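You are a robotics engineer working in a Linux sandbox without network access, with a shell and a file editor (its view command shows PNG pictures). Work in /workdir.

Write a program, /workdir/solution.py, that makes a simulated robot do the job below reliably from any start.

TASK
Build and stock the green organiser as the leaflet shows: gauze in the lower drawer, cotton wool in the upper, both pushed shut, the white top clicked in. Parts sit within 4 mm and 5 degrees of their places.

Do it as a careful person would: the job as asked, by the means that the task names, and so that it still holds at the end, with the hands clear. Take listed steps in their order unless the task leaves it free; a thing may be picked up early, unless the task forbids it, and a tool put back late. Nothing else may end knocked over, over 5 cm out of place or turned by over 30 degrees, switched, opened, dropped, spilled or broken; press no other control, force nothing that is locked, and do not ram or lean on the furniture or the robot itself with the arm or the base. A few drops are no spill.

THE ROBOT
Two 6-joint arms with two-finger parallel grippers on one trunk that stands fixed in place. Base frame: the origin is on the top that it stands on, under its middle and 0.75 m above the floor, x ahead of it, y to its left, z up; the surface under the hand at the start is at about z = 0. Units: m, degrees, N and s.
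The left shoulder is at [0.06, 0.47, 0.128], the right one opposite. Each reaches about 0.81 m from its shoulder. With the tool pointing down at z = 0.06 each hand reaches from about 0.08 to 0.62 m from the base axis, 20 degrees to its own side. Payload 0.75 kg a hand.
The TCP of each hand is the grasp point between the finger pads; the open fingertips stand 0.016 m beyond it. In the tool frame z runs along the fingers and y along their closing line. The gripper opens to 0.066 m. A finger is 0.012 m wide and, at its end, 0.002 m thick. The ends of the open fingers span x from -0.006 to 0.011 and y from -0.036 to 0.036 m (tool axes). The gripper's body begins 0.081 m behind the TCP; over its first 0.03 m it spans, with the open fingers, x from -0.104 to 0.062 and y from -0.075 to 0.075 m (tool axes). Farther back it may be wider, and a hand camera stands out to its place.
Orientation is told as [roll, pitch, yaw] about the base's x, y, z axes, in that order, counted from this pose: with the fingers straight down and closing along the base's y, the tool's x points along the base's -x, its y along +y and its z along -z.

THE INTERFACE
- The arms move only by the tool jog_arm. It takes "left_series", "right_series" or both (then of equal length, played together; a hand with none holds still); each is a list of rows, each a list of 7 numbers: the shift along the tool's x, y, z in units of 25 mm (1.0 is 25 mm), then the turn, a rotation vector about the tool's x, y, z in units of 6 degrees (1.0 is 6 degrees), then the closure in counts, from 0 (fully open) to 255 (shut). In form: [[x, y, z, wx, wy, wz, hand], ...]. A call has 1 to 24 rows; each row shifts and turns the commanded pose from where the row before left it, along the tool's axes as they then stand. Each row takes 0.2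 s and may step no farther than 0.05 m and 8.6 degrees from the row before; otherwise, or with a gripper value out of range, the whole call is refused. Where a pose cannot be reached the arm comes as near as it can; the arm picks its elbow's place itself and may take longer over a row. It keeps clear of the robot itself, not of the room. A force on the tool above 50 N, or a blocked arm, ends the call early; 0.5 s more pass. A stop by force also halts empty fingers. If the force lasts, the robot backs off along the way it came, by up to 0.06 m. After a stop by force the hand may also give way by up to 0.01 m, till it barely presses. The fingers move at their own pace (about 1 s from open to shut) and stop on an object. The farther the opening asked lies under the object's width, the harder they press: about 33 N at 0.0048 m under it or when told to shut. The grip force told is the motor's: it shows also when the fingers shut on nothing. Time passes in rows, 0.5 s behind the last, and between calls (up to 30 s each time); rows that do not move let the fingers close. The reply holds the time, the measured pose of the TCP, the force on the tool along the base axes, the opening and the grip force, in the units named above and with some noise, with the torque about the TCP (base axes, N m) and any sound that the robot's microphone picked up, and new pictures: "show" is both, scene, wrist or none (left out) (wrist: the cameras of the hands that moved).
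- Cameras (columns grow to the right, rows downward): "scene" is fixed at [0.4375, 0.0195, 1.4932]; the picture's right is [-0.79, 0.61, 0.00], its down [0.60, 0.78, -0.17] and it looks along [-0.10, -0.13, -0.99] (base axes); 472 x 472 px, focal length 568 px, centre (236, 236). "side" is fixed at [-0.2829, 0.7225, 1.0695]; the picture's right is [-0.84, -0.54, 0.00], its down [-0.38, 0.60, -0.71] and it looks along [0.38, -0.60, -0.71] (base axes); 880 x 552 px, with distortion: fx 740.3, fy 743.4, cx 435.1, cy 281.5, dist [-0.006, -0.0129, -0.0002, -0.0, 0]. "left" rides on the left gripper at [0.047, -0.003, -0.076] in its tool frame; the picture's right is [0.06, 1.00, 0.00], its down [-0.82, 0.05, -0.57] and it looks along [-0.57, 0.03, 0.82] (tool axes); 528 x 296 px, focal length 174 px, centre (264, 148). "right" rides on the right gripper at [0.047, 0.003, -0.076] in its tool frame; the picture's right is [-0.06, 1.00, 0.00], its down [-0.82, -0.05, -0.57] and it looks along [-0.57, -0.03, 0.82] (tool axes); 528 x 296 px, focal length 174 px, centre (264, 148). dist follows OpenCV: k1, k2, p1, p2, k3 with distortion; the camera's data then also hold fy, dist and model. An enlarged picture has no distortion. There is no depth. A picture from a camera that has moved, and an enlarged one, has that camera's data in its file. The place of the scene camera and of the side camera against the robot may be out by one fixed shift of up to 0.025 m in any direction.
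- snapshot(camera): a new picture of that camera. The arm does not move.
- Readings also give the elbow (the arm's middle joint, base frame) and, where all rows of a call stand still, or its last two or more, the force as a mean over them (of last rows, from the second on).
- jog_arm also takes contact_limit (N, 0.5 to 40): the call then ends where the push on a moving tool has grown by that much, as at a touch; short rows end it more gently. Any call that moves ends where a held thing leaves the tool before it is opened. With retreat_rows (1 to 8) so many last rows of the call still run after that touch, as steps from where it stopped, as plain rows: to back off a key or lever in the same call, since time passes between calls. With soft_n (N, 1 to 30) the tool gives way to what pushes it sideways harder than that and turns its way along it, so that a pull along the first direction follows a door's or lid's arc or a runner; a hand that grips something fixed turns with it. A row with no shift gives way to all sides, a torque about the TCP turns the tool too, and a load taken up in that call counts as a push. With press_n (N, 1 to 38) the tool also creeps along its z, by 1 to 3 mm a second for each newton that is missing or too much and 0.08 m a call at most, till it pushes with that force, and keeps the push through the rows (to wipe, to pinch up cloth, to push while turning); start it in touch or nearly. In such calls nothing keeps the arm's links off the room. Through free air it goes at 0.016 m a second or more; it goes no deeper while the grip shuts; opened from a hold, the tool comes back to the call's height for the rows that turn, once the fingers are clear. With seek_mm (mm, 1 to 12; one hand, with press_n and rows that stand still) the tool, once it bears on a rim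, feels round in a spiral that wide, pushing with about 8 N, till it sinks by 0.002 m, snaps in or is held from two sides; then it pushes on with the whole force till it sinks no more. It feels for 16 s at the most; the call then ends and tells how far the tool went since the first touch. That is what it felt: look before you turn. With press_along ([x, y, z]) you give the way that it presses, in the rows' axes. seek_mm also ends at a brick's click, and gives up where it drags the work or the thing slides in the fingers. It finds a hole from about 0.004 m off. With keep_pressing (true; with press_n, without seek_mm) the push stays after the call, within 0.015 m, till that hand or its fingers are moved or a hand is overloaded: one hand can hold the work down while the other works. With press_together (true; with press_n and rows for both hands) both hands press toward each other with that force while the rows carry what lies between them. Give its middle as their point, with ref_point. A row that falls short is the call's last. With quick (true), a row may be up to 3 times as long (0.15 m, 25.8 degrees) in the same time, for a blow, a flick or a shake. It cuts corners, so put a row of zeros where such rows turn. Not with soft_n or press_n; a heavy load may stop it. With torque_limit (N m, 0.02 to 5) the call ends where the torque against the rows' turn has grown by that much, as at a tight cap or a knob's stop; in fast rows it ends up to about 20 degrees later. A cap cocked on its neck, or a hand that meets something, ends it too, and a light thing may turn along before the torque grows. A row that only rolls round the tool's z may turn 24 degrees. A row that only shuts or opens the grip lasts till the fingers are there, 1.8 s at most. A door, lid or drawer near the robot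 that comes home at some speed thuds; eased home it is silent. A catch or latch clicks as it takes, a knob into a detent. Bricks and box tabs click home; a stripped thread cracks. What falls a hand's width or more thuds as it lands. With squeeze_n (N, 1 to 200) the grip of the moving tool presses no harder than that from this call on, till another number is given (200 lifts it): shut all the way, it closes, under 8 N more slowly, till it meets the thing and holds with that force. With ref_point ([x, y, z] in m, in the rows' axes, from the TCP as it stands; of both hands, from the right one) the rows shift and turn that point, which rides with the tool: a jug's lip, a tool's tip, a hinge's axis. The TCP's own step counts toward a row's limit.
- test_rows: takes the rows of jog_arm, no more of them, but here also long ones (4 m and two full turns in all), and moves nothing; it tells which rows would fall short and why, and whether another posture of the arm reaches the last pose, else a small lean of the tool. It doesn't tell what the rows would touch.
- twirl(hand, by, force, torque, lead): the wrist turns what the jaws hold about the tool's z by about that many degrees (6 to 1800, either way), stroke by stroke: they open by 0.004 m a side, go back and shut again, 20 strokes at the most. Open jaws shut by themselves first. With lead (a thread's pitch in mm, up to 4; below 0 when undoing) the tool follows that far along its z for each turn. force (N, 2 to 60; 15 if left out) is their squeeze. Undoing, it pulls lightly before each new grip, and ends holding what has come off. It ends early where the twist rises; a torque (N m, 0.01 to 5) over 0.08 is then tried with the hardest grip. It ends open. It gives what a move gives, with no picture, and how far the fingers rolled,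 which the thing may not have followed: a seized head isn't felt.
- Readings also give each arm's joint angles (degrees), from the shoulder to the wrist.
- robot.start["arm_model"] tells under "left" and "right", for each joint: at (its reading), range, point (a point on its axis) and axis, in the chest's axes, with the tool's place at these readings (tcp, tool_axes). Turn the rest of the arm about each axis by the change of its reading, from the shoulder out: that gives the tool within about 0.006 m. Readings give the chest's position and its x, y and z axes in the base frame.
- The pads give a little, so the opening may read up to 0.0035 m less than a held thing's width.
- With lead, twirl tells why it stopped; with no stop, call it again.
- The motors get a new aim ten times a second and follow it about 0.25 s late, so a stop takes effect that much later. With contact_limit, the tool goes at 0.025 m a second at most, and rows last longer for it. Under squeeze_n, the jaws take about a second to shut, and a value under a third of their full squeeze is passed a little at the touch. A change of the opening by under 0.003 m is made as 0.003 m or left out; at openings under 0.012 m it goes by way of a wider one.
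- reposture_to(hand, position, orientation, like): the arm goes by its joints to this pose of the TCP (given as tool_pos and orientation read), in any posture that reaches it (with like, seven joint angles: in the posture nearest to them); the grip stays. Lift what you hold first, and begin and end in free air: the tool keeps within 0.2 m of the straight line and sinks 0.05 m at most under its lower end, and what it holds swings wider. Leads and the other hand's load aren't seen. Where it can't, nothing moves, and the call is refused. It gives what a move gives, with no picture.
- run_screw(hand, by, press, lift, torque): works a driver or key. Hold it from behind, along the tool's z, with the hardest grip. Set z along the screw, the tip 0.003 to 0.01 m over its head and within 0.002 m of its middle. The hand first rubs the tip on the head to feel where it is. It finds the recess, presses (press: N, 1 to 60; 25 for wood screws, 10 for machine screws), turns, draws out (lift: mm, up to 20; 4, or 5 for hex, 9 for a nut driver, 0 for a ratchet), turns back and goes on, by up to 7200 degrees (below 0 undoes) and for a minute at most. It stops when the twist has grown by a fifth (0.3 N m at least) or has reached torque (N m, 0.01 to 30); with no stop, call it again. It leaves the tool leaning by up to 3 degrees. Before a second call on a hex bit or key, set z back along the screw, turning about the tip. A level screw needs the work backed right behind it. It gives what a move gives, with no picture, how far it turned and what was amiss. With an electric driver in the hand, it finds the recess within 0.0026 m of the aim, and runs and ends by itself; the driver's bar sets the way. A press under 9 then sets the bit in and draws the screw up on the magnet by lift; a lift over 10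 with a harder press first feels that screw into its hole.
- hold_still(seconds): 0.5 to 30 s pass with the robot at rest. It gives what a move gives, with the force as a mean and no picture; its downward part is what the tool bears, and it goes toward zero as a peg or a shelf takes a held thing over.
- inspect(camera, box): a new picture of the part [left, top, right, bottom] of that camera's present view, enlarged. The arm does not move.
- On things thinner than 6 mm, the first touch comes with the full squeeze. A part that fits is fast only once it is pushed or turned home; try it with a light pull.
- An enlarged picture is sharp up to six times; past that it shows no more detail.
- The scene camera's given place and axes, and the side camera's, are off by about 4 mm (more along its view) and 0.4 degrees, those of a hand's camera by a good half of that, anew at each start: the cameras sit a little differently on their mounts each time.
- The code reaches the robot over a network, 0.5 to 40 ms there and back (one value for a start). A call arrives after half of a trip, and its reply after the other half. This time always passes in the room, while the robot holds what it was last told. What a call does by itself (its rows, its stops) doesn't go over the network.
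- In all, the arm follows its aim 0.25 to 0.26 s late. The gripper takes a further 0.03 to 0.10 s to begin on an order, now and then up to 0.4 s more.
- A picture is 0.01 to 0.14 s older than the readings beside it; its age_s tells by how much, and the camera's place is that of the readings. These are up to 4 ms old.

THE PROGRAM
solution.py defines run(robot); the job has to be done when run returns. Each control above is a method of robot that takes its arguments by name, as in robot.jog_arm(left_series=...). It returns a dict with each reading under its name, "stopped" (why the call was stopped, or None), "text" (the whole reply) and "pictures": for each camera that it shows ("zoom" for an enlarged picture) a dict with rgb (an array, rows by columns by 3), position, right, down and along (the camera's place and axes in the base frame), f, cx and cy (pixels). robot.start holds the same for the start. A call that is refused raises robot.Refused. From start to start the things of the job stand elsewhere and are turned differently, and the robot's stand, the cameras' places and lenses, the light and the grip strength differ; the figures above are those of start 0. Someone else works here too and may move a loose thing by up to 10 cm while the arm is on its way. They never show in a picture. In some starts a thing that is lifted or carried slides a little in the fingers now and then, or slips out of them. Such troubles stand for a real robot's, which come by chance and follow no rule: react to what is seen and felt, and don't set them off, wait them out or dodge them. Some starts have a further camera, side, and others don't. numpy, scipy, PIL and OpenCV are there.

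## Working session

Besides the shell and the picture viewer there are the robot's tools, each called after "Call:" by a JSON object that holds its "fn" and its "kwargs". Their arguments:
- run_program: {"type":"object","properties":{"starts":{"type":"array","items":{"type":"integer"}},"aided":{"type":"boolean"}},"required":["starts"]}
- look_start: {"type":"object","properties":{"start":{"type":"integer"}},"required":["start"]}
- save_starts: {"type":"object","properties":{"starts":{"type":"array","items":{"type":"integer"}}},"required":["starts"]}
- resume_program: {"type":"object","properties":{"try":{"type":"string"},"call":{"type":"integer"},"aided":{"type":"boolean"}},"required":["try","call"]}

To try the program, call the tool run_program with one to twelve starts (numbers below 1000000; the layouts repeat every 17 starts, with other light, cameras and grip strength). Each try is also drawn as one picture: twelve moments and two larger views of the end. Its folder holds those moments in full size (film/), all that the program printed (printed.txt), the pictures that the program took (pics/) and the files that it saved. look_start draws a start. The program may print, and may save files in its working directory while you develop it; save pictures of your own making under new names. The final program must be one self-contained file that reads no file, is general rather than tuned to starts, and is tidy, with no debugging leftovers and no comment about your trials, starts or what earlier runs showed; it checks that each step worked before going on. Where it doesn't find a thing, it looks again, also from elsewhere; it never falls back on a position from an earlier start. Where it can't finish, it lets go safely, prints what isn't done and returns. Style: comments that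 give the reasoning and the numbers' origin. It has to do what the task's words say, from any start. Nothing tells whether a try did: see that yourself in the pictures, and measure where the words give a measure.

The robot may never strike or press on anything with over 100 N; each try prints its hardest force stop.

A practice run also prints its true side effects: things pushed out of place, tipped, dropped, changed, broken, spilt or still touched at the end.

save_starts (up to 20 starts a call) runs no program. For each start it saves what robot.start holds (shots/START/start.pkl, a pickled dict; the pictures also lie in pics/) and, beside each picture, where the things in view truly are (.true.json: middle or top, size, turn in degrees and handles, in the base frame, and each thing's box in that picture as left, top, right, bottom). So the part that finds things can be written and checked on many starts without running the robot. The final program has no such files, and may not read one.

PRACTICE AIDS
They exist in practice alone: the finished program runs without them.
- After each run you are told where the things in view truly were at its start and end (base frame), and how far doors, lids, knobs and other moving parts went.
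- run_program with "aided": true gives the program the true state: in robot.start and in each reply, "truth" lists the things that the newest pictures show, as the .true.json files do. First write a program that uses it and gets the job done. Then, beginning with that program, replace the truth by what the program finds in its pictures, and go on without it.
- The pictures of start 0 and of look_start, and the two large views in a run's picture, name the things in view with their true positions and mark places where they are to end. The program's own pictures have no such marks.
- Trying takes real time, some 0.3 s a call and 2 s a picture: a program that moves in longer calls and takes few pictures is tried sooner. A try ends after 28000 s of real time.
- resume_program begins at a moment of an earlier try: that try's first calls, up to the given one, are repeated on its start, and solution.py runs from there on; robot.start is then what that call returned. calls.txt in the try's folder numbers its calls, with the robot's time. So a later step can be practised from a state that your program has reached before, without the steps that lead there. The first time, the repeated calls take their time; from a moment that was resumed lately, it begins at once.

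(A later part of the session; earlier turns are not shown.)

View /workdir/v/a.png

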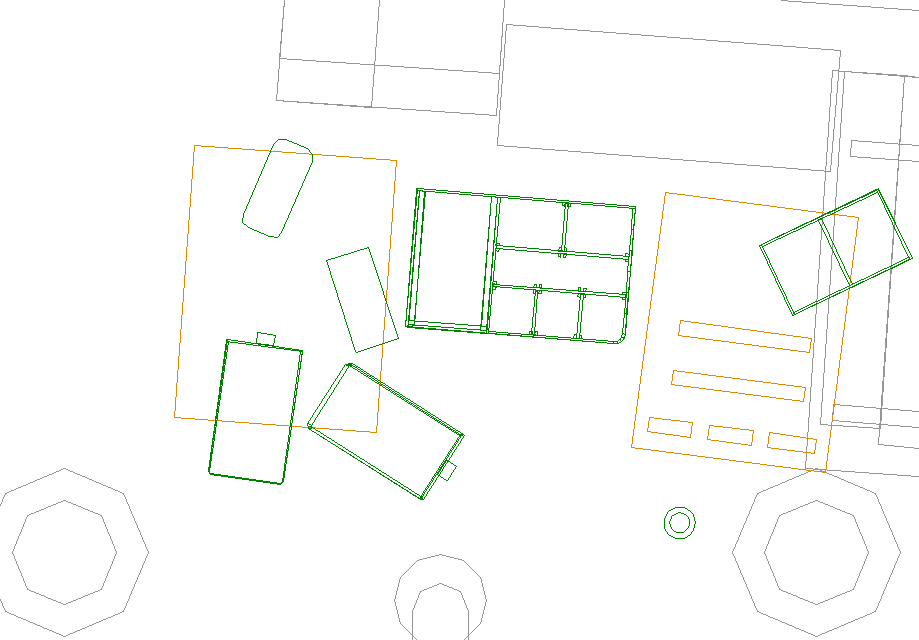

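```bash
cd /workdir && wc -l src/*.py && cat src/h_bench.py
```

```text
   129 src/a_geometry.py
   179 src/b_shapes.py
   155 src/c_models.py
   318 src/d_vision.py
   102 src/e_body.py
    66 src/f_world.py
   327 src/g_arm.py
   152 src/h_bench.py
   150 src/i_watch.py
   202 src/k_survey.py
   390 src/m_jobs.py
   379 src/n_parts.py
    39 src/z_main.py
  2588 total


# --------------------------------------------------------------------------------------
# The robot, its cameras and what it knows of the bench
# --------------------------------------------------------------------------------------

class Bench:
    def __init__(self, robot):
        self.robot = robot
        self.random = np.random.default_rng(0)
        self.arms = [Arm(self, "left"), Arm(self, "right")]
        self.lenses = {name: View(robot.start["pictures"][name]) for name in ("scene", "left", "right")}
        self.things, self.fixtures, self.boards = [], [], []
        self.unseen = [Body(ANYWHERE, pose())]   # space in which things may stand that are not yet found
        self.lost = []            # the things whose place is not known
        self.sounds = ""          # what the microphone has picked up
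        self.shell, self.table, self.workplace = Thing("shell", SHELL, pose(), 1.08), 0.0, pose()
        self.shell_origin = None  # its pose when it was first found

    @property
    def loose(self):
        return [thing for thing in self.things if not self.in_shell(thing)]

    @property
    def around_shell(self):
        return self.fixtures[1:] + self.boards + self.loose

    def tabletop(self, step):
        """A grid of places, halfway between the table's height and the boards'."""
        return grid(*WORK_AREA, step) + (self.table + BOARD * MM / 2) * EZ

    def in_shell(self, thing):
        """Is it the shell, or does it sit in the shell and go wherever that goes?"""
        points = apply(inverse(self.shell.pose) @ thing.pose, thing.solids.wire)
        return not self.holds(thing) and (np.abs(points[:, :2]) < self.shell.solids.high[:2] - 10 * MM).all(1).any()

    def holds(self, thing):
        return any(arm.hand.load is thing for arm in self.arms)

    def free_arm(self, point):
        return min(self.arms, key=lambda arm: (bool(arm.hand.load), norm(arm.chain.shoulder - point)))

    def lose(self, thing):
        if thing in self.things and not self.holds(thing):
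            self.things.remove(thing)
            self.lost.append(thing)

    def move_shell(self, T):
        motion = T @ inverse(self.shell.pose)
        for thing in list(filter(self.in_shell, self.things + self.lost)):
            thing.pose = motion @ thing.pose
        self.shell.haunts = [T]

    def call(self, control, **arguments):
        reply = getattr(self.robot, control)(**arguments)
        self.sounds += str(reply.get("heard", ""))
        for arm in self.arms:
            arm.take_readings(reply)
        return reply

    def furnish(self, workplace, leaflet):
        self.workplace = workplace
        self.fixtures = [Body(TABLE, shift(z=self.table)), Body(MAST, pose(), 5 * MM), leaflet]
        self.fixtures += [Body(PEDESTAL, pose(arm.chain.shoulder)) for arm in self.arms]
        self.fixtures += [Body(solids, workplace, leaflet.berth) for solids in FURNITURE]

    def bodies(self, but=None):
        missed = [self.shell] if self.shell in self.lost else []   # as a rule it has only been nudged
        return [body for body in self.fixtures + self.boards + self.unseen + self.things + missed if body is not but]

    def screens(self, eye=None):
        """What may hide things from an arm's camera, or else from the scene camera."""
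        arms = [arm.bodies(berth=3 * MM) for arm in self.arms if arm is not eye]
        own = [Body(fingers(round(eye.hand.opening / MM)), eye.tool, 1 * MM + eye.berth / 5)] if eye else []
        return self.things + [Body(body.solids, body.pose) for body in self.fixtures[1:]] + sum(arms, own)

    def look(self, eye, points=None, margin=0.0):
        """A view from an arm's camera or the scene camera, enlarged to show the points with a margin."""
        name = eye.name if eye else "scene"
        lens = self.lenses[name].but(camera=eye.tool @ eye.mount) if eye else self.lenses[name]
        low, high = np.zeros(2), lens.size
        if points is not None:
            spread = np.concatenate([points + margin * way for way in np.vstack([np.eye(3), -np.eye(3)])])
            pixels = lens.pixels(spread).clip(0, lens.size)
            span = lens.size * max(1 / 6, *(np.ptp(pixels, axis=0) / lens.size))   # sharp up to six times
            low = ((pixels.min(0) + pixels.max(0) - span) / 2).clip(0, lens.size - span)
            high = low + span
        picture = self.robot.inspect(camera=name, box=[round(float(v)) for v in (*low, *high)])["pictures"]["zoom"]
        if eye:
            eye.read_tool = given_camera(picture) @ inverse(eye.given_mount)   # finer than the readings
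        return View(picture, eye.tool @ eye.mount if eye else lens.camera, self.screens(eye))


def adjust(bench, sightings):
    """Finds the joints' offsets, the cameras' mounts and the shell's pose and size that explain all
    sightings of the shell, each given as (arm, joint readings, camera, fit). Returns their misfits."""
    shell = bench.shell

    def unknowns(x):
        return (shell.pose @ level(*x[:4]), shell.scale * (1 + x[4]),
                {arm: (v[:6], arm.given_mount @ small(v[6:])) for arm, v in zip(bench.arms, x[5:].reshape(2, 12))})

    # Beyond the fit's own doubt, the arms' bending is left unexplained, most of it up and down.
    weights = [inverse(np.linalg.cholesky((fit.covariance + doubt((0.5, 0.5, 1.2), 0.12))[:6, :6])) for *_, fit in sightings]
    # How far each unknown may be out: the shell's place, turn and size; then for each arm its joints and its camera's mount.
    spread = np.r_[0.05, 0.05, 0.05, 0.2, 0.03, np.tile(np.repeat([2 * DEG, 2 * DEG, 3 * MM, 0.4 * DEG], 3), 2)]

    def residuals(x):
        T, scale, arms = unknowns(x)
        rows = []
        for (arm, readings, camera, fit), weight in zip(sightings, weights):
            offsets, mount = arms[arm]
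            seen = scaled(inverse(camera) @ fit.pose, scale / fit.scale)   # one picture cannot tell size from distance
            rows.append(weight @ numbers(inverse(arm.chain.tool(readings + offsets) @ mount @ seen) @ T))
        return np.concatenate(rows + [x / spread])

    result = least_squares(residuals, np.zeros(len(spread)), x_scale=spread, loss="soft_l1", f_scale=3.0)
    T, scale, arms = unknowns(result.x)
    shell.resize(T, scale)
    bench.table = T[2, 3]
    for arm, (offsets, mount) in arms.items():
        arm.offsets, arm.mount = offsets, mount
    return np.abs(result.fun[:6 * len(sightings)]).reshape(-1, 6).max(1)


def calibrate(bench):
    """Each arm looks at the shell from postures that differ as much as they can."""
    shell, sightings = bench.shell, []
    for arm in bench.arms:
        postures = arm.viewpoints(shell.centre, (0.2, 0.32), (0, 42), 1500)
        postures = postures[arm.is_free(postures, bench.bodies())]
        chosen = sorted(postures, key=lambda q: sweep(q, arm.joints))[:1]
        while len(chosen) < min(7, len(postures)):
            chosen.append(max(postures, key=lambda q: min(norm((q - c) / postures.std(0)) for c in chosen)))
        arm.other.give_way(arm.bodies([arm.joints, *chosen], berth=6 * MM))
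        while chosen:
            chosen.sort(key=lambda q: -sweep(q, arm.joints))
            with suppress(Setback):
                arm.travel(chosen.pop())
                known = sum(sighting[0] is arm for sighting in sightings)
                view = bench.look(arm, shell.corners, 10 * MM if known > 1 else 40 * MM)
                fit = locate(view, shell, doubt(20, 5), 60, shell.yawed(5, 5), (0.92, 0.96, 1, 1.04, 1.08))
                if fit.match > 0.45:
                    sightings.append((arm, arm.joints - arm.offsets, view.camera, fit))
                    adjust(bench, sightings)
    if sightings:
        sightings = list(itertools.compress(sightings, adjust(bench, sightings) < 8))
    if any(sum(sighting[0] is arm for sighting in sightings) < 5 for arm in bench.arms):
        raise Setback("too few views of the shell agree")
    adjust(bench, sightings)
    for arm in bench.arms:
        arm.berth = 0.0
```

```bash
cd /workdir && cat src/m_jobs.py
```

```text
# --------------------------------------------------------------------------------------
# Taking a thing and putting it in its place
# --------------------------------------------------------------------------------------

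LIFT = shift(z=26 * MM)          # clears the boards and the rack's pegs
SHUT_TIPS = box((-6 * MM, 6 * MM), (-2.4 * MM, 2.4 * MM), (TIP,))
AWKWARD = 10                     # a plan that costs more strains the arm or the grip
FINGER_POINTS = box((-0.02, 0.02), (-0.02, 0.02), (0,))


def rate(arm, costs, tools, stages, enough=40):
    """Adds to each option's cost the strain and the tightness of its row of tool poses; infinite if it won't do.
    A stage is a slice of the rows, with the hand and the obstacles that it has to clear there.
    The options are tried in the order of their promise, till enough good ones are found."""
    rated = np.full(len(costs), np.inf)
    if not len(costs):
        return rated
    q = arm.chain.joints(np.array(tools))
    promise = costs + arm.strain(q).max(1)
    promise[np.abs(np.diff(q, axis=1)).max((1, 2)) > 60 * DEG] = np.inf
    order = np.argsort(promise)[:np.isfinite(promise).sum()]
    for first in range(0, len(order), 30):
        if np.isfinite(rated).sum() < enough:
            batch = order[first:first + 30]
            rated[batch] = promise[batch]
            for part, hand, obstacles in stages:
                if len(batch):
                    room = arm.clearance(q[batch, part].reshape(-1, 6), hand, obstacles).reshape(len(batch), -1).min(1)
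                    rated[batch] += np.where(room < 0.8 * MM, np.inf, 2 * (1 - room / FREE) ** 2)
                    batch = batch[np.isfinite(rated[batch])]
    return rated


def cheapest(options, limit=np.inf):
    """The rest of the option whose first item, its cost, is least."""
    cost, *rest = min(options, key=lambda option: option[0], default=[np.inf])
    if cost >= limit:
        raise Setback("no arm can get there")
    return rest


def let_go(arm):
    """Takes a held thing back to where it was picked up. With no way there, it is lowered onto what is under it."""
    thing, (lifted, gripped) = arm.hand.load, arm.hand.source @ inverse(arm.hand.grip)
    try:
        q = arm.chain.joints(lifted)
        arm.travel(*cheapest([(arm.strain(q), q)]))
        arm.steer(lifted, FINGER_POINTS, np.eye(3) / MM)
    except Setback:
        gripped = shift(z=gripped[2, 3] - arm.tool[2, 3]) @ arm.tool
    down = arm.line(arm.tool, gripped, 2 * MM)
    free = (arm.strain(down) < np.inf) & (arm.clearance(down, arm.hand, arm.bench.fixtures[1:] + arm.bench.things) > 0)
    if free[0]:
        arm.glide(arm.chain.tool(down[free.cumprod().sum() - 1]), speed=0.02, in_air=False, may_stop=False)
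    arm.back_out(arm.hand.opening + 14 * MM)
    thing.haunts = [thing.pose]
    arm.bench.lose(thing)


class Job:
    """Subclasses give the grasps and the ways. A way is a row of the thing's poses in the shell:
    in free air, hovering just before it enters, at the entrance, and on to where it is let go."""

    opening, release = 28 * MM, 16 * MM   # of the fingers, to take the thing and to let it go
    squeeze = 200                         # N; 200 is no limit
    thin = True                           # whether it is held by a thin wall
    stirred = True                        # whether it is stirred if it snags
    shortfall = 3.5                       # mm by which it may lag on its way in without having snagged
    lean = 1                              # degrees by which it may stand askew before it is taken
    turns = HALF_TURNS                    # that leave the thing as it is
    slants = (30, 58)                     # of the watching camera, in degrees from straight down
    allowed = (0.6, 0.6, 1.5)             # mm along the shell's axes by which the thing may miss before it enters
    play = ((3, 2), (9, 6))               # mm and degrees by which it settles when let go: as a rule, and at worst
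    tolerance = (3.5, 3.5, 3.5)           # mm by which it may seem off when it is home; the cameras err by up to 3

    def __init__(self, bench, thing):
        self.bench, self.shell, self.thing = bench, bench.shell, thing
        self.arm = self.grasp = self.way = self.watch = None
        self.shell_corners = self.grip = None   # as they were when the way was chosen
        self.cramped = False              # whether the thing lies under the shelf or nearly so
        self.failed = []                  # grasps that have been tried in vain
        self.errands = 0                  # moves that have been made to prepare this job

    # ---- planning

    def pinches(self, edge, depth, yaw=0, cost=0.0, tilts=range(-60, 61, 10), leans=(0,)):
        """Costs and tool poses (thing's frame) with the fingertips `depth` beyond a point of its upper edge.
        A tilt keeps the pads flat on the thing; a lean does not."""
        return [(cost + (tilt / 50) ** 2 + (lean / 7) ** 2, self.thing.at(*edge) @ turn(EZ, yaw * DEG) @ turn(EX, lean * DEG)
                 @ turn(EY, tilt * DEG) @ DOWN @ flip @ shift(z=depth - TIP))
                for tilt in tilts for lean in leans for flip in HALF_TURNS]

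    def settled(self, grasp):
        """A thin wall turns till it lies flat between the pads."""
        closing = grasp[:3, 1]
        return pose(grasp[:3, 3], rot(np.cross(closing, closing.round())) @ grasp[:3, :3]) if self.thin else grasp

    def leading_points(self):
        """The corners of what enters first (thing's frame)."""
        low, high = self.thing.solids.low, self.thing.solids.high
        return box((low[0], high[0]), (low[1], high[1]), (0, min(high[2], 25 * MM)))

    def taking(self, arm, grasp):
        tool = self.thing.pose @ grasp
        depth = self.shell.corners[:, 2].max() - self.thing.corners[:, 2].min() if self.bench.in_shell(self.thing) else 0
        # Under the shelf the elbow has no room to rise, so there the thing is lifted slantwise, the way the hand came.
        lift = shift(*tool[:2, 2] * BACK[2, 3] * self.cramped, max(LIFT[2, 3], depth + 10 * MM))
        return [arm.chain.eased(tool @ BACK), tool, arm.chain.eased(lift @ tool)]

    def putting(self, arm, grasp, way):
        above = shift(z=max(0, self.shell.solids.high[2] + 18 * MM - way[0][2, 3])) @ way[0]
        tools = self.shell.pose @ np.array([above, *way]) @ grasp
        return [*map(arm.chain.eased, tools[:2]), *tools[2:], arm.chain.eased(tools[-1] @ BACK)]

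    def misgiving(self, grasp):
        """What speaks against a grasp as the thing lies. The pads should close along a level line, or they would
        tip it; near the shelf, the hand should come from the open side; and what has failed may fail again."""
        tool = inverse(self.bench.workplace) @ self.thing.pose @ grasp
        failures = sum(grasp[:3, 2] @ other[:3, 2] > 0.9 for other in self.failed)
        return 10 * tool[2, 1] ** 2 + 4 * (0.8 + tool[1, 2]) * self.cramped + 4 * failures

    def open_ways(self, obstacles):
        near = [body for body in self.bench.around_shell if body in obstacles]
        return [(cost, np.array(way) @ symmetry) for cost, way in self.ways()
                if not any(meet(body, self.thing.placed(self.shell.pose @ T)) for body in near for T in way)
                for symmetry in self.turns]

    def options(self, arm, grasps, ways, obstacles):
        pairs = [(cost + more, grasp, way) for cost, grasp in grasps if cost < np.inf for more, way in ways]
        costs = rate(arm, [pair[0] for pair in pairs], [self.putting(arm, self.settled(grasp), way) for _, grasp, way in pairs],
                     [(slice(None), Hand(self.release), obstacles)], 80)
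        return [(cost, arm, *pair[1:]) for cost, pair in zip(costs, pairs)]

    def plan(self, limit=np.inf, ignored=()):
        """Chooses the arm, the grasp and the way. Returns the bodies that they will fill."""
        bench, thing = self.bench, self.thing
        table, *obstacles = [body for body in bench.bodies(but=thing) if body not in ignored]
        ways = self.open_ways(obstacles)
        self.cramped = apply(inverse(bench.workplace), thing.centre)[1] < 60 * MM and thing.shape in HANDLING
        costs, grasps = zip(*[(cost + self.misgiving(grasp), grasp) for cost, grasp in self.grasps()])
        # Nothing else may be where the fingers will shut, so that space is reckoned like a load.
        mouth = Body(Solids([box((-6 * MM, 6 * MM), (-self.opening / 2, self.opening / 2), (-TIP, TIP))]), pose())
        stages = [(slice(2), Hand(self.opening), [table, thing, *bench.boards]),
                  (slice(3), Hand(self.opening, mouth, pose()), [body for body in obstacles if body not in bench.boards])]
        options = []
        for arm in bench.arms:
            rated = rate(arm, costs, [self.taking(arm, grasp) for grasp in grasps], stages, 150)
            options += self.options(arm, zip(rated, grasps), ways, [table, *obstacles])
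        self.arm, self.grasp, self.way = cheapest(options, limit)
        tools = self.taking(self.arm, self.grasp) + self.putting(self.arm, self.settled(self.grasp), self.way)
        postures = self.arm.chain.joints(np.array(tools))
        return self.arm.bodies(postures, Hand(self.opening)) + [thing.placed(self.shell.pose @ T) for T in self.way]

    def try_plan(self, limit=np.inf, ignored=()):
        with suppress(Setback):
            return self.plan(limit, ignored)
        return []

    def prepare(self):
        """Plans, or returns an errand that has to come first: to move what is in the way,
        to bring the thing into better reach, or to shift the shell."""
        bench, thing = self.bench, self.thing
        if self.try_plan(AWKWARD):
            return None
        others = [other for other in bench.loose if other is not thing and other.shape in HANDLING]
        needed = self.try_plan(AWKWARD, others)
        errands = [SetAside(HANDLING[other.shape](bench, other), needed)
                   for other in others if any(meet(other, body) for body in needed)]
        if not needed and self.open_ways(bench.fixtures + bench.boards):
            errands = [SetAside(self, []) if thing.shape in HANDLING else ShiftRack(self)]
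        shifts = [ShiftShell(self, [] if needed else others)]
        shifts += [ShiftShell(errand, []) for errand in errands if isinstance(errand, SetAside)]
        for errand in errands + shifts if self.errands < 3 else shifts[:1] + errands:
            if errand.try_plan():
                self.errands += 1
                return errand
        self.plan()
        return None

    # ---- taking

    def sight(self, reach):
        thing = self.thing
        view = self.bench.look(self.arm, thing.corners, 15 * MM)
        leaning = swivelled(thing.pose, thing.centre, thing.pose[:3, 0], range(-2 * self.lean, 2 * self.lean + 1, 2))
        fit = locate(view, thing, doubt((4, 4, 2), (self.lean, 1, 2), about=thing.solids.middle), reach, leaning)
        if fit.match < 0.35 or thing.shape in LIKENESS and fit.has_slid(thing.shape):
            self.bench.lose(thing)
            raise Setback(f"the {thing.name} is not where it was")
        thing.pose = fit.pose

    def take(self):
        arm, thing = self.arm, self.thing
        thing.haunts = [thing.pose]
        self.failed.append(self.grasp)
        above = [arm.chain.eased(thing.pose @ self.grasp @ shift(z=-back)) for back in (0.11, 0.085, 0.06, 0.035, 0)]
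        above = arm.chain.joints(np.array(above))
        arm.other.give_way(arm.bodies(above, Hand(), 25 * MM))
        free = arm.is_free(above, arm.obstacles(), Hand()) & (arm.strain(above) < np.inf)
        if free[:3].any():
            arm.travel(above[free.argmax()])
            arm.set_opening(FULL_OPENING)
        else:
            arm.set_opening(self.opening)
            arm.travel(above[3])
        self.sight(30)
        arm.set_opening(self.opening)
        arm.glide(self.taking(arm, self.grasp)[0], speed=0.1)
        self.sight(0)
        before, goal, lifted = self.taking(arm, self.grasp)
        arm.steer(before, FINGER_POINTS, goal[:3, :3] / (3 * MM, 1.5 * MM, 5 * MM))
        with arm.venture():
            arm.glide(goal)
            arm.steer(goal, FINGER_POINTS, goal[:3, :3] / (2 * MM, 1 * MM, 1.5 * MM))
            arm.set_opening(0, squeeze_n=self.squeeze)
            if not (EMPTY < arm.hand.opening < 4.5 * MM if self.thin else arm.hand.opening > 14 * MM):
                arm.set_opening(self.opening)
                raise Setback(f"the fingers did not shut on the {thing.name} alone")
        # The pads centre and square the thing; what the hand missed by in their plane stays.
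        miss = numbers(inverse(goal) @ arm.tool) * (1, 0, 1, 0, 1, 0)
        arm.hand.load, arm.hand.grip = thing, inverse(self.settled(self.grasp) @ small(miss))
        lifted = lifted @ inverse(goal) @ arm.tool
        arm.hand.source = [lifted, arm.tool] @ arm.hand.grip
        arm.glide(lifted, speed=0.04)
        self.failed.pop()

    # ---- putting

    def tool_for(self, place):
        return self.shell.pose @ place @ inverse(self.arm.hand.grip)

    def misses(self, place, points=None):
        """By how much points of the thing (else the leading ones) miss a place, along the shell's axes."""
        points = self.leading_points() if points is None else points
        return apply(inverse(self.shell.pose) @ self.thing.pose, points) - apply(place, points)

    @property
    def gauge(self):
        return self.shell.pose[:3, :3] / self.allowed / MM

    def measure(self, shell_only=False):
        self.watch.measure(shell_only)
        if np.abs(self.shell.corners - self.shell_corners).max() > 18 * MM:
            raise Setback("the shell has moved")
        if self.bench.holds(self.thing) and gap(self.grip, self.arm.hand.grip)[1] > 15 * DEG:
            raise Setback("it has swivelled in the fingers")

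    def bring_over(self):
        """Chooses the way anew for the grip as it is, and takes the thing to above it. Returns the way's postures."""
        arm, obstacles = self.arm, self.bench.bodies(but=self.thing)
        actual, planned = inverse(arm.hand.grip), self.settled(self.grasp)
        # The plan has some room to spare, so it still holds for a grip that is close to the planned one.
        close = all(np.less(gap(actual, planned), (5 * MM, 5 * DEG)))
        grasps = [(0, actual), (AWKWARD, planned)][:1 + close]
        try:
            _, grasp, self.way = cheapest(self.options(arm, grasps, self.open_ways(obstacles), obstacles))
        except Setback:
            self.failed.append(self.grasp)
            let_go(arm)
            raise
        postures = arm.chain.joints(np.array(self.putting(arm, grasp, self.way)))
        arm.other.give_way(arm.bodies(postures, arm.hand, 15 * MM))
        arm.travel(postures[0])
        return postures

    def carry(self):
        arm, postures = self.arm, self.bring_over()
        self.shell_corners, self.grip, self.thing.haunts = self.shell.corners, arm.hand.grip, [self.shell.pose @ self.home]
        self.watch = Watch(self, self.shell.pose @ self.way[2], [postures[3], *postures], self.leading_points(), self.gauge)
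        if sweep(*postures[:2]) > 10 * MM:
            self.measure(shell_only=True)
            arm.glide(arm.chain.eased(self.tool_for(self.way[0])), speed=0.1)
        self.measure()
        arm.steer(arm.chain.eased(self.tool_for(self.way[0])), apply(arm.hand.grip, self.leading_points()), np.eye(3) / (6 * MM))

    def steer_to(self, place, slack=1):
        self.arm.steer(self.tool_for(place), apply(self.arm.hand.grip, self.leading_points()), self.gauge / slack)

    def hover(self, place):
        """Brings the thing to a place in free air, as the cameras see it."""
        for slack in (3, 1, 1):
            if np.abs(self.misses(place)).max() > 3 * MM:
                self.steer_to(place, slack)
                self.measure()
        self.steer_to(place)

    def advance(self, places):
        """Goes through the poses and tells whether the thing has got that far."""
        onward = unit(places[-1][:3, 3] - self.way[1][:3, 3]).round()
        stirs = [shift(2 * MM * math.cos(k * math.pi / 2), 2 * MM * math.sin(k * math.pi / 2)) @ places[-1] for k in range(7)]
        for path in (places, [*stirs, places[-1]])[:1 + self.stirred]:
            self.arm.glide(*map(self.tool_for, path), speed=0.02, in_air=False)
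            self.measure()
            misses = self.misses(places[-1])
            misses -= np.outer((misses @ onward).clip(0), onward)   # farther in does no harm
            if (np.abs(misses) < np.maximum(self.tolerance, self.shortfall) * MM).all():
                return True
        return False

    def enter(self, *steps):
        for _ in range(4):
            self.hover(self.way[1])
            before = self.arm.tool
            with self.arm.venture():
                if all(self.advance(places) for places in steps):
                    return
            self.arm.glide(before, speed=0.03, in_air=False)
            self.measure()
        raise Setback(f"the {self.thing.name} does not go in")

    def leave(self, place):
        self.arm.glide(self.tool_for(place), speed=0.04, in_air=False)
        self.arm.back_out(self.release)

    def reach_for(self, point, stroke, lean):
        """Brings shut fingertips before a point (mm) of the thing, to push it by a stroke (shell's frame).
        The fingers had best point along `lean`. Returns the tool's pose at the touch."""
        bench, thing, axes = self.bench, self.thing, self.shell.pose[:3, :3]
        along, options = unit(axes @ stroke), []

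        def tools(hand):
            touch = pose((thing.pose @ thing.at(*point))[:3, 3]) @ hand
            return [LIFT @ pose(-15 * MM * along) @ touch, pose(-8 * MM * along) @ touch, touch, pose(axes @ stroke) @ touch]

        costs, hands = [], []
        for tilt, bearing, spin in itertools.product(range(4, 61, 8), range(0, 360, 20), range(0, 360, 45)):
            hand = turn(EZ, bearing * DEG) @ turn(EX, tilt * DEG) @ DOWN @ turn(EZ, spin * DEG)
            tips, aslant = apply(hand, SHUT_TIPS), math.acos(hand[:3, 2] @ unit(axes @ lean))
            if aslant < 45 * DEG and hand[:3, 2] @ along > 0.4:
                costs.append((aslant / (35 * DEG)) ** 2)
                hands.append(pose(-tips[tips @ along > (tips @ along).max() - 1 * MM].mean(0)) @ hand)
        stages = [(slice(4), Hand(0), bench.bodies(but=thing)), (slice(2), Hand(0), [thing])]
        for arm in bench.arms:
            options += zip(rate(arm, costs, [tools(hand) for hand in hands], stages), itertools.repeat(arm), hands)
        self.arm, hand = arm, _ = cheapest(options)
        postures = arm.chain.joints(np.array(tools(hand)))
        arm.other.give_way(arm.bodies(postures, Hand(0), 10 * MM))
        arm.set_opening(0, squeeze_n=200)
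        if arm.hand.opening > EMPTY:
            arm.back_out(self.release)
            raise Setback("something was still between the fingers")
        arm.travel(postures[0])
        self.shell_corners = self.shell.corners
        self.watch = Watch(self, self.shell.pose @ self.home, [postures[2], *postures], thing.solids.bounds, np.eye(3))
        self.measure()
        _, before, touch, _ = tools(hand)
        arm.glide(before)
        arm.steer(before, [TIP * EZ], np.eye(3) / (2 * MM))
        return touch

    # ---- the whole

    def offset(self):
        """How far the thing's corners lie from home at most, along each of the shell's axes (mm)."""
        return min((np.abs(self.misses(self.home @ T, self.thing.solids.bounds)).max(0) for T in self.turns), key=norm) / MM

    def is_home(self):
        return (self.offset() < self.tolerance).all()

    def needs_push(self):
        return False

    def do(self):
        bench, in_doubt, setbacks = self.bench, True, []
        for _ in range(20):
            try:
                if in_doubt:
                    roll_call(bench)
                in_doubt = False
                if self.thing in bench.lost or self.shell in bench.lost:
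                    break
                if bench.holds(self.thing):
                    self.put()
                elif self.is_home():
                    return
                elif self.needs_push():
                    self.push()
                elif errand := self.prepare():
                    errand.do()
                else:
                    self.take()
            except Setback as setback:
                print(f"{self.thing.name}: {setback}")
                in_doubt = True
                setbacks.append(str(setback))
                if setbacks.count(str(setback)) > 3:
                    break
        raise Setback(f"the {self.thing.name} could not be {'found' if self.thing in bench.lost else 'put in its place'}")
```

```bash
cd /workdir && cat src/n_parts.py src/z_main.py
```

```text
# --------------------------------------------------------------------------------------
# How each kind of part is handled
# --------------------------------------------------------------------------------------

class DividerJob(Job):
    lean = 3                              # it sits loosely between the pegs
    play = (((0.8, 2, 3), (2, 1, 1)), ((0, 6, 9), (6, 1, 4)))   # lengthwise the walls leave it no room

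    def __init__(self, bench, thing, divider):
        super().__init__(bench, thing)
        self.divider = divider
        self.home = self.place(FLOOR)
        # Beside its grooves, it would stand over 5 mm off.
        self.allowed, self.tolerance = ((0.6, 1.2, 1.2), (6, 3.5, 3.5)) if divider.grooves else ((1.2, 0.5, 1.2), (3.5, 6, 3.5))

    def grasps(self):
        # The fingers are some 22 mm wide where they cross the edge, and must keep off the grooves.
        # They lean only as a last resort: that can jam the divider between its pegs, so that their board is lifted.
        spots = {0: (-8, 0, 8), 1: (-34, -22, 22, 34), 2: (-46, 0, 46)}[len(self.divider.grooves)]
        return [grasp for x in spots for depth, cost in ((20 * MM, 0), (14 * MM, 0.4)) for lean in range(-8, 9, 4)
                for grasp in self.pinches((x, 0, self.divider.height), depth, 0, cost + abs(x) / 80 + AWKWARD * bool(lean),
                                          range(-48, 49, 4), (lean,))]

    def place(self, z, toward_wall=0.0):
        x, y, yaw = self.divider.seat
        return self.shell.at(*((x, y) + np.array(self.divider.wall) * toward_wall), z) @ turn(EZ, yaw * DEG)

    def ways(self):
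        edge, place = self.divider.edge, self.place
        return [(0, [place(RIM + 18 if any(self.divider.wall) else edge + 30, -8), place(edge + 4, -2.5), place(edge + 2.5, 1),
                     place(edge - 7, 0.8), place(self.divider.mouth - 10), place(FLOOR)])]

    def put(self):
        self.carry()
        way = self.way
        self.enter(*([way[2:4], way[4:5]] if self.divider.grooves else [way[2:5]]))
        self.leave(way[5])
        self.measure()


class DrawerJob(Job):
    opening, release = 32 * MM, 22 * MM
    stirred = False                       # it would only push the shell away
    shortfall = 6                         # rubbing a wall of the slot, it takes the shell along by a few mm
    turns = (np.eye(4),)
    slants = (45, 72)
    allowed = (0.6, 1.5, 0.8)
    play = (((0.6, 3, 0.7), (1, 0.3, 0.5)), ((0, 25, 0), 0))   # in its slot it can only slide
    tolerance = (6, 3, 6)

    def __init__(self, bench, thing, sill=FLOOR):
        super().__init__(bench, thing)
        self.sill = sill
        self.home = self.place(2 * DRAWER_Y, 0)

    def grasps(self):
        """By the front half of a side wall, so that the back end can go well in before the fingers near the shell."""
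        return [grasp for side in (-1, 1) for y in (-50, -35, -20, -5)
                for grasp in self.pinches((side * (DRAWER_X - 0.95), y, DRAWER_Z), 24 * MM, 90, abs(y) / 100,
                                          leans=(-12, -6, 0, 6, 12))]

    def leading_points(self):
        return box((-DRAWER_X, DRAWER_X), (DRAWER_Y - 30, DRAWER_Y), (0, DRAWER_Z)) * MM * self.thing.scale

    def place(self, depth, rise, aside=0.0, yaw=0):
        """The drawer with its back end, or if it is yawed its leading corner, `depth` inside the shell."""
        corner, at = np.sign(yaw) * DRAWER_X, self.shell.at
        return at(BAY_X + corner + aside, depth - 76, self.sill + rise) @ turn(EZ, yaw * DEG) @ at(-corner, -DRAWER_Y)

    def entry(self, side):
        """The slot is only 2 mm wider and 3 to 4 mm higher than the drawer. So one corner goes first, clear of
        its wall, and on a downward slope, to slip in even if it meets the lintel. Then that corner is set against
        its wall, which leaves all the play to the other one."""
        steps = (-3.5, 3.7, -4), (8, -0.3, -4), (8.5, 0.5, 1.5)
        askew = [self.place(depth, rise, aside * side, 8 * side) for depth, rise, aside in steps]
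        return [self.place(-14, 26), *askew, self.place(12, 0.5, 1.5 * side)]

    def ways(self):
        # The upper one stays up only with its middle well in.
        return [((100 - depth) / 200, self.entry(side) + [self.place(y, 0) for y in np.linspace(22, depth, 4)])
                for depth in ((50, 70, 90) if self.sill == FLOOR else (90, 100)) for side in (-1, 1)]

    def put(self):
        self.carry()
        self.thing.haunts = [self.shell.pose @ self.way[-1]]
        self.enter(self.way[2:5], self.way[5:6], self.way[6:7])
        self.leave(self.way[-1])
        self.measure()

    def needs_push(self):
        """Is its back end in the slot?"""
        return (np.abs(self.misses(self.home).mean(0)) < np.array([12, 2 * DRAWER_Y - 10, 12]) * MM * self.thing.scale).all()

    def push(self):
        def rest():
            return -self.misses(self.home)[:, 1].mean()

        touch = self.reach_for((0, -DRAWER_Y - 12, 21), EY * max(rest(), MM), EY - EZ)
        along = self.shell.pose[:3, 1]
        # The arm is soft and the shell light: 4 mm more press it shut and shift the shell by next to nothing.
        shut = pose(along * (rest() + 4 * MM)) @ touch
        self.arm.glide(shut, speed=0.03, in_air=False)
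        self.thing.pose, self.watch.faint = self.shell.pose @ self.home, True   # flush and green on green
        self.thing.haunts.append(self.thing.pose)
        self.arm.glide(pose(-20 * MM * along) @ shut, LIFT @ pose(-30 * MM * along) @ shut, in_air=False)
        self.measure()


class StockJob(Job):
    opening, thin = FULL_OPENING, False
    squeeze = 5                           # cartons and soft things are marked from about 7 N on
    slants = (15, 50)
    allowed = (1.0, 2.0, 2.5)
    tolerance = (24, 40, 16)              # anywhere on the drawer's floor

    def __init__(self, bench, thing, sill=FLOOR):
        super().__init__(bench, thing)
        self.release = 2 * thing.solids.high[0] + 5 * MM
        self.home = self.shell.at(BAY_X, SHUT_Y, sill + 1.8)

    def grasps(self):
        height = self.thing.shape.high[2] / MM
        return [grasp for y in range(-30, 31, 10) for part, cost in ((0.42, 0), (0.56, 2))
                for grasp in self.pinches((0, y, part * height), 0, 90, cost + abs(y) / 20, leans=(-12, -6, 0, 6, 12))]

    def ways(self):
        """Down through the open bay, as deep as the hand can follow."""
        return [((z - 60) / 8, [self.shell.at(BAY_X, SHUT_Y, height) for height in (RIM + 18, RIM + 4, RIM - 10, z)])
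                for z in range(60, 84, 3)]

    def measure(self, shell_only=False):
        # It is the fingers that must fit between the ledges. The thing has room to spare, and loses its shape in the grip.
        super().measure(self.bench.holds(self.thing))

    def put(self):
        self.carry()
        self.hover(self.way[1])
        self.leave(self.way[-1])
        self.arm.set_opening(FULL_OPENING)
        self.thing.pose = self.shell.pose @ self.home
        self.measure()


class BottleJob(Job):
    opening, release, thin = 54 * MM, 46 * MM, False
    turns = [turn(EZ, angle * DEG) for angle in range(0, 360, 30)]
    allowed = (0.8, 0.8, 2.0)
    play = (((3, 3, 0.7), 0.4), ((9, 9, 0), (3, 3, 0)))   # it stands on the floor

    def __init__(self, bench, thing):
        super().__init__(bench, thing)
        self.home = self.shell.at((TRAY_X + PLATE + TRAY_RIGHT) / 2, BACK_ROW, FLOOR)

    def grasps(self):
        """By the cap; a lying bottle also by its body, though only to stand it up."""
        if self.thing.pose[2, 2] > 0.7:
            return [grasp for yaw in range(0, 180, 30) for grasp in self.pinches((0, 0, 102), 9 * MM, yaw, 0, range(-75, 76, 15))]
        up = math.atan2(self.thing.pose[2, 1], self.thing.pose[2, 0]) / DEG
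        return [(cost / 4, grasp) for aside in (-20, -10, 0, 10, 20) for z in (12, 35, 60)
                for cost, grasp in self.pinches((0, 0, z), 7 * MM, up + aside, abs(z - 45) / 10,
                                                range(30, 151, 6), range(-24, 25, 12))]

    def leading_points(self):
        return np.outer((0, 0.7), EZ * self.thing.solids.high)

    def ways(self):
        return [(0, [self.shell.at(z=z) @ self.home for z in (RIM + 18, 72, 48, 11, 3.5)])]

    def put(self):
        self.carry()
        self.enter(self.way[2:4])
        self.hover(self.way[4])   # any further move would add to the error, so it is let go just above the floor
        self.arm.back_out(self.release)
        self.thing.pose = self.shell.pose @ shift(*self.misses(self.home).mean(0)[:2]) @ self.home
        self.measure()

    def is_home(self):
        """Nothing holds it in its place, so part of the 4 mm is left for the cameras' error."""
        foot, cap = self.misses(self.home, np.outer((0, 1), EZ * self.thing.solids.high)) / MM
        return norm(foot[:2] + cap[:2]) / 2 < 2.4 and norm(cap - foot) < 8 and abs(foot[2]) < 5


class TopJob(Job):
    opening = 20 * MM
    slants = (40, 65)
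    play = (((1, 1, 2), (1.5, 1.5, 0.7)), (6, 6))
    tolerance = (5, 5, 4)

    def __init__(self, bench, thing):
        super().__init__(bench, thing)
        self.home, self.presses = self.shell.at(BAY_X, 0, LEDGE), 0

    def grasps(self):
        """By the rib or by a wall. A tilted fingertip dips in with its corner, so it need not go as deep."""
        spots = [(x, 0, 0) for x in (-22, 0, 22)]
        spots += [(side * (TOP_X - 1.25), y, 90) for side in (-1, 1) for y in (-54, -46, -22, 22, 46, 54)]
        spots += [(x, side * (TOP_Y - 1.25), 0) for side in (-1, 1) for x in (-22, 0, 22)]
        dips = (10, range(-42, 43, 7)), (4, (-60, -56, -52, -47, 47, 52, 56, 60))
        return [grasp for x, y, yaw in spots for depth, tilts in dips
                for grasp in self.pinches((x, y, TOP_Z), depth * MM * self.thing.scale, yaw, math.hypot(x, y) / 50,
                                          tilts, range(-18, 19, 6))]

    def ways(self):
        return [(0, [self.shell.at(BAY_X, 0, z) for z in (RIM + 18, RIM + 3.5, RIM - 5)])]

    def put(self):
        self.presses, self.bench.sounds = 0, ""
        self.carry()
        self.enter(self.way[2:])
        self.leave(self.way[2])
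        self.measure()

    @property
    def clicked(self):
        return self.presses > 0 and "snap" in self.bench.sounds

    def is_home(self):
        """It sinks too little to be seen when it clicks. If no click is heard, two rounds of pressing have to do."""
        return self.clicked or self.presses > 1 and super().is_home()

    def needs_push(self):
        return (self.offset() < (5, 5, 8)).all() and self.presses < 3

    def push(self):
        touch = self.reach_for((0, 20 * (-1) ** self.presses, 3), -5 * MM * EZ, -EZ)
        arm = self.arm
        self.presses += 1
        with arm.venture():
            arm.glide(shift(z=-3 * MM) @ touch, speed=0.02, in_air=False)
            for newtons in (14, 24, 34, 42):   # a push fit takes up to 28 N, and the joints' friction some more
                if not self.clicked:
                    arm.press(-newtons * EZ)
        if not self.clicked:
            print("top: no click was heard")
        arm.glide(shift(z=45 * MM) @ touch, in_air=False)
        self.measure()


class Errand(Job):
    """A move that only prepares a job."""

    turns, done = (np.eye(4),), False

    def prepare(self):
        self.plan()

    def is_home(self):
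        return self.done


class SetAside(Errand):
    """Puts a job's thing down on the table between the arms, out of the needed space."""

    def __init__(self, job, needed):
        super().__init__(job.bench, job.thing)
        self.grasps, self.opening, self.release, self.squeeze = job.grasps, job.opening, job.opening, job.squeeze
        self.thin, self.needed = job.thin, needed

    def ways(self):
        bench, thing = self.bench, self.thing
        keep_off = bench.bodies(but=thing)[1:] + self.needed
        spots = sorted(itertools.product(np.arange(0.06, 0.3, 0.02), np.arange(-0.3, 0.1, 0.02)),
                       key=lambda xy: math.dist(xy, (0.18, -0.05)))
        ways = [(2, self.way)] if bench.holds(thing) else []
        for cost, rest in enumerate(RESTS[thing.shape]):
            places = (level(x, y, bench.table, bench.random.uniform(-math.pi, math.pi)) @ scaled(rest, thing.scale)
                      for x, y in spots for _ in range(3))
            free = (T for T in places if not any(meet(thing.placed(T), body, 30 * MM) for body in keep_off))
            ways += [(4 * cost, inverse(self.shell.pose) @ [LIFT @ T, T]) for T in itertools.islice(free, 24)]
        return ways

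    def put(self):
        self.bring_over()
        self.arm.glide(self.arm.chain.eased(self.tool_for(self.way[0])), speed=0.1)
        self.leave(self.way[1])
        self.done = True


class Drag(Errand):
    """Drags a thing and its train, so that a job can be planned once the ignored things are gone.
    The first of the train is what slides on the table. Here a way is given in the thing's own frame."""

    def __init__(self, job, thing, train, ignored=()):
        super().__init__(job.bench, thing)
        self.job, self.train, self.ignored = job, train, ignored

    def taking(self, arm, grasp):
        tool = self.thing.pose @ grasp
        return [arm.chain.eased(tool @ BACK), tool, tool]

    def putting(self, arm, grasp, way):
        return self.taking(arm, way[-1] @ grasp)

    def outcome(self, way):
        """The poses in which the way leaves the bodies. The train follows only its first step."""
        motion = self.thing.pose @ way[0] @ inverse(self.thing.pose)
        return {body: motion @ body.pose for body in self.train} | {self.thing: self.thing.pose @ way[-1]}

    @staticmethod
    def arrange(poses):
        for body, T in poses.items():
            body.pose = T

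    def helps(self, way):
        """Does the train get there without nearing anything that is close to it, and can the job then be planned?"""
        before, after, sled = self.outcome([pose()]), self.outcome(way), self.train[0]
        path = np.array([between(before[sled], after[sled], part) for part in np.linspace(0, 1, 9)])
        rooms = (body.solids.gaps(sled.solids, inverse(body.pose) @ path, 5 * MM)
                 for body in self.bench.bodies()[1:] if body not in self.train)
        if any(room.min() < min(room[0], 5 * MM) - 1 * MM for room in rooms):
            return False
        self.arrange(after)
        planned = self.job.try_plan(AWKWARD - 2, self.ignored)   # it will not end just there
        self.arrange(before)
        return bool(planned)

    def put(self):
        arm, thing, after = self.arm, self.thing, self.outcome(self.way)
        arm.glide(*thing.pose @ self.way @ inverse(arm.hand.grip), speed=0.04, in_air=False)
        arm.back_out(self.release)
        self.arrange(after)
        self.done, thing.haunts = True, [thing.pose]
        self.bench.lose(thing)
        roll_call(self.bench)


class ShiftRack(Drag):
    """Pulls the dividers' board by a divider, if the shelf is in the elbow's way. The pegs take the board along
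    across the divider. Lengthwise it slides through them, and one pair is enough to keep it upright."""

    lean = DividerJob.lean

    def __init__(self, job):
        rack = job.bench.boards[0]
        super().__init__(job, job.thing, [rack, *(thing for thing in job.bench.loose if meet(rack, thing))])

    def grasps(self):
        divider = self.job.divider
        return [grasp for part in (-0.4, -0.32, 0.32, 0.4)
                for grasp in self.pinches((part * divider.length, 0, divider.height), 16 * MM, tilts=range(-68, 69, 4))]

    def open_ways(self, obstacles):
        slide = self.thing.solids.high[0] / 2
        ways = ([shift(y=y * MM), shift(x, y * MM)] for x in (-slide, slide, 0) for y in (-46, 46, -30, 30))
        return [(0, way) for way in itertools.islice(filter(self.helps, ways), self.thing in self.train)]


class ShiftShell(Drag):
    opening = 20 * MM

    def __init__(self, job, ignored):
        super().__init__(job, job.shell, [job.shell, *filter(job.bench.in_shell, job.bench.things)], ignored)

    def grasps(self):
        """By the front wall or else by a tall one, away from the grooves."""
        spots = [(-6, -INSIDE_Y - 1.3, FRONT, 0), (TRAY_X, -INSIDE_Y - 1.3, FRONT, 0),
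                 (TRAY_LEFT - 1.25, -2, RIM, 90), (8, INSIDE_Y + 1.3, RIM, 0)]
        return [grasp for x, y, z, yaw in spots
                for grasp in self.pinches((x, y, z), (7 if yaw else 18) * MM, yaw, (abs(x) + z) / 40)]

    @cached_property
    def goals(self):
        """A few places that help, as near as can be to where the shell stood at first."""
        here = self.shell.pose
        for radius in (0, 25, 40, 70, 100):
            goals = [pose(step * MM) @ self.bench.shell_origin for step in ring(radius, 0, 12 if radius else 1)]
            goals = [goal for goal in goals if gap(goal, here)[0] > 12 * MM and self.helps([inverse(here) @ goal])]
            if goals:
                return goals
        return []

    def open_ways(self, obstacles):
        return [(20 * np.mean([gap(goal, other)[0] for other in self.goals]), [inverse(self.shell.pose) @ goal])
                for goal in self.goals]


HANDLING = {DRAWER: DrawerJob, GAUZE: StockJob, COTTON: StockJob, BOTTLE: BottleJob, TOP: TopJob}


# --------------------------------------------------------------------------------------
# The whole job
# --------------------------------------------------------------------------------------

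def list_jobs(bench):
    """Finds all parts and returns the leaflet's steps, in its order."""
    shell = bench.shell
    kit = (("dividers' board", RACK), ("drawer", DRAWER), ("drawer", DRAWER), ("gauze", GAUZE), ("cotton wool", COTTON),
           ("top", TOP), ("bottle", BOTTLE))
    rack, *drawers, gauze, cotton, top, bottle = bench.lost = [Thing(name, shape, pose(), shell.scale) for name, shape in kit]
    roll_call(bench)
    if bench.lost:
        raise Setback("not found: " + ", ".join(thing.name for thing in bench.lost))
    # The drawers are alike. The one that stands nearer to the slots goes first, so that it is out of the way.
    lower, upper = sorted(drawers, key=lambda drawer: norm(drawer.centre - (shell.pose @ shell.at(BAY_X, -160))[:3, 3]))
    lower.name, upper.name = "lower drawer", "upper drawer"
    return [*(DividerJob(bench, thing, divider) for thing, divider in zip(unpack(bench, rack), DIVIDERS)),
            DrawerJob(bench, lower), StockJob(bench, gauze), DrawerJob(bench, upper, RAIL), StockJob(bench, cotton, RAIL),
            BottleJob(bench, bottle), TopJob(bench, top)]


def run(robot):
    bench, jobs = Bench(robot), []
    try:
        get_bearings(bench)
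        jobs = list_jobs(bench)
        while jobs:
            jobs[0].do()
            jobs.pop(0)
        print("The organiser is built and stocked.")
    except (Setback, robot.Refused) as setback:
        print(f"Stopped, {setback}. Not done: {', '.join(job.thing.name for job in jobs) or 'all steps'}.")
    with suppress(Setback, robot.Refused):
        for arm in bench.arms:
            if arm.hand.load:
                let_go(arm)
        clear_view(bench)
```

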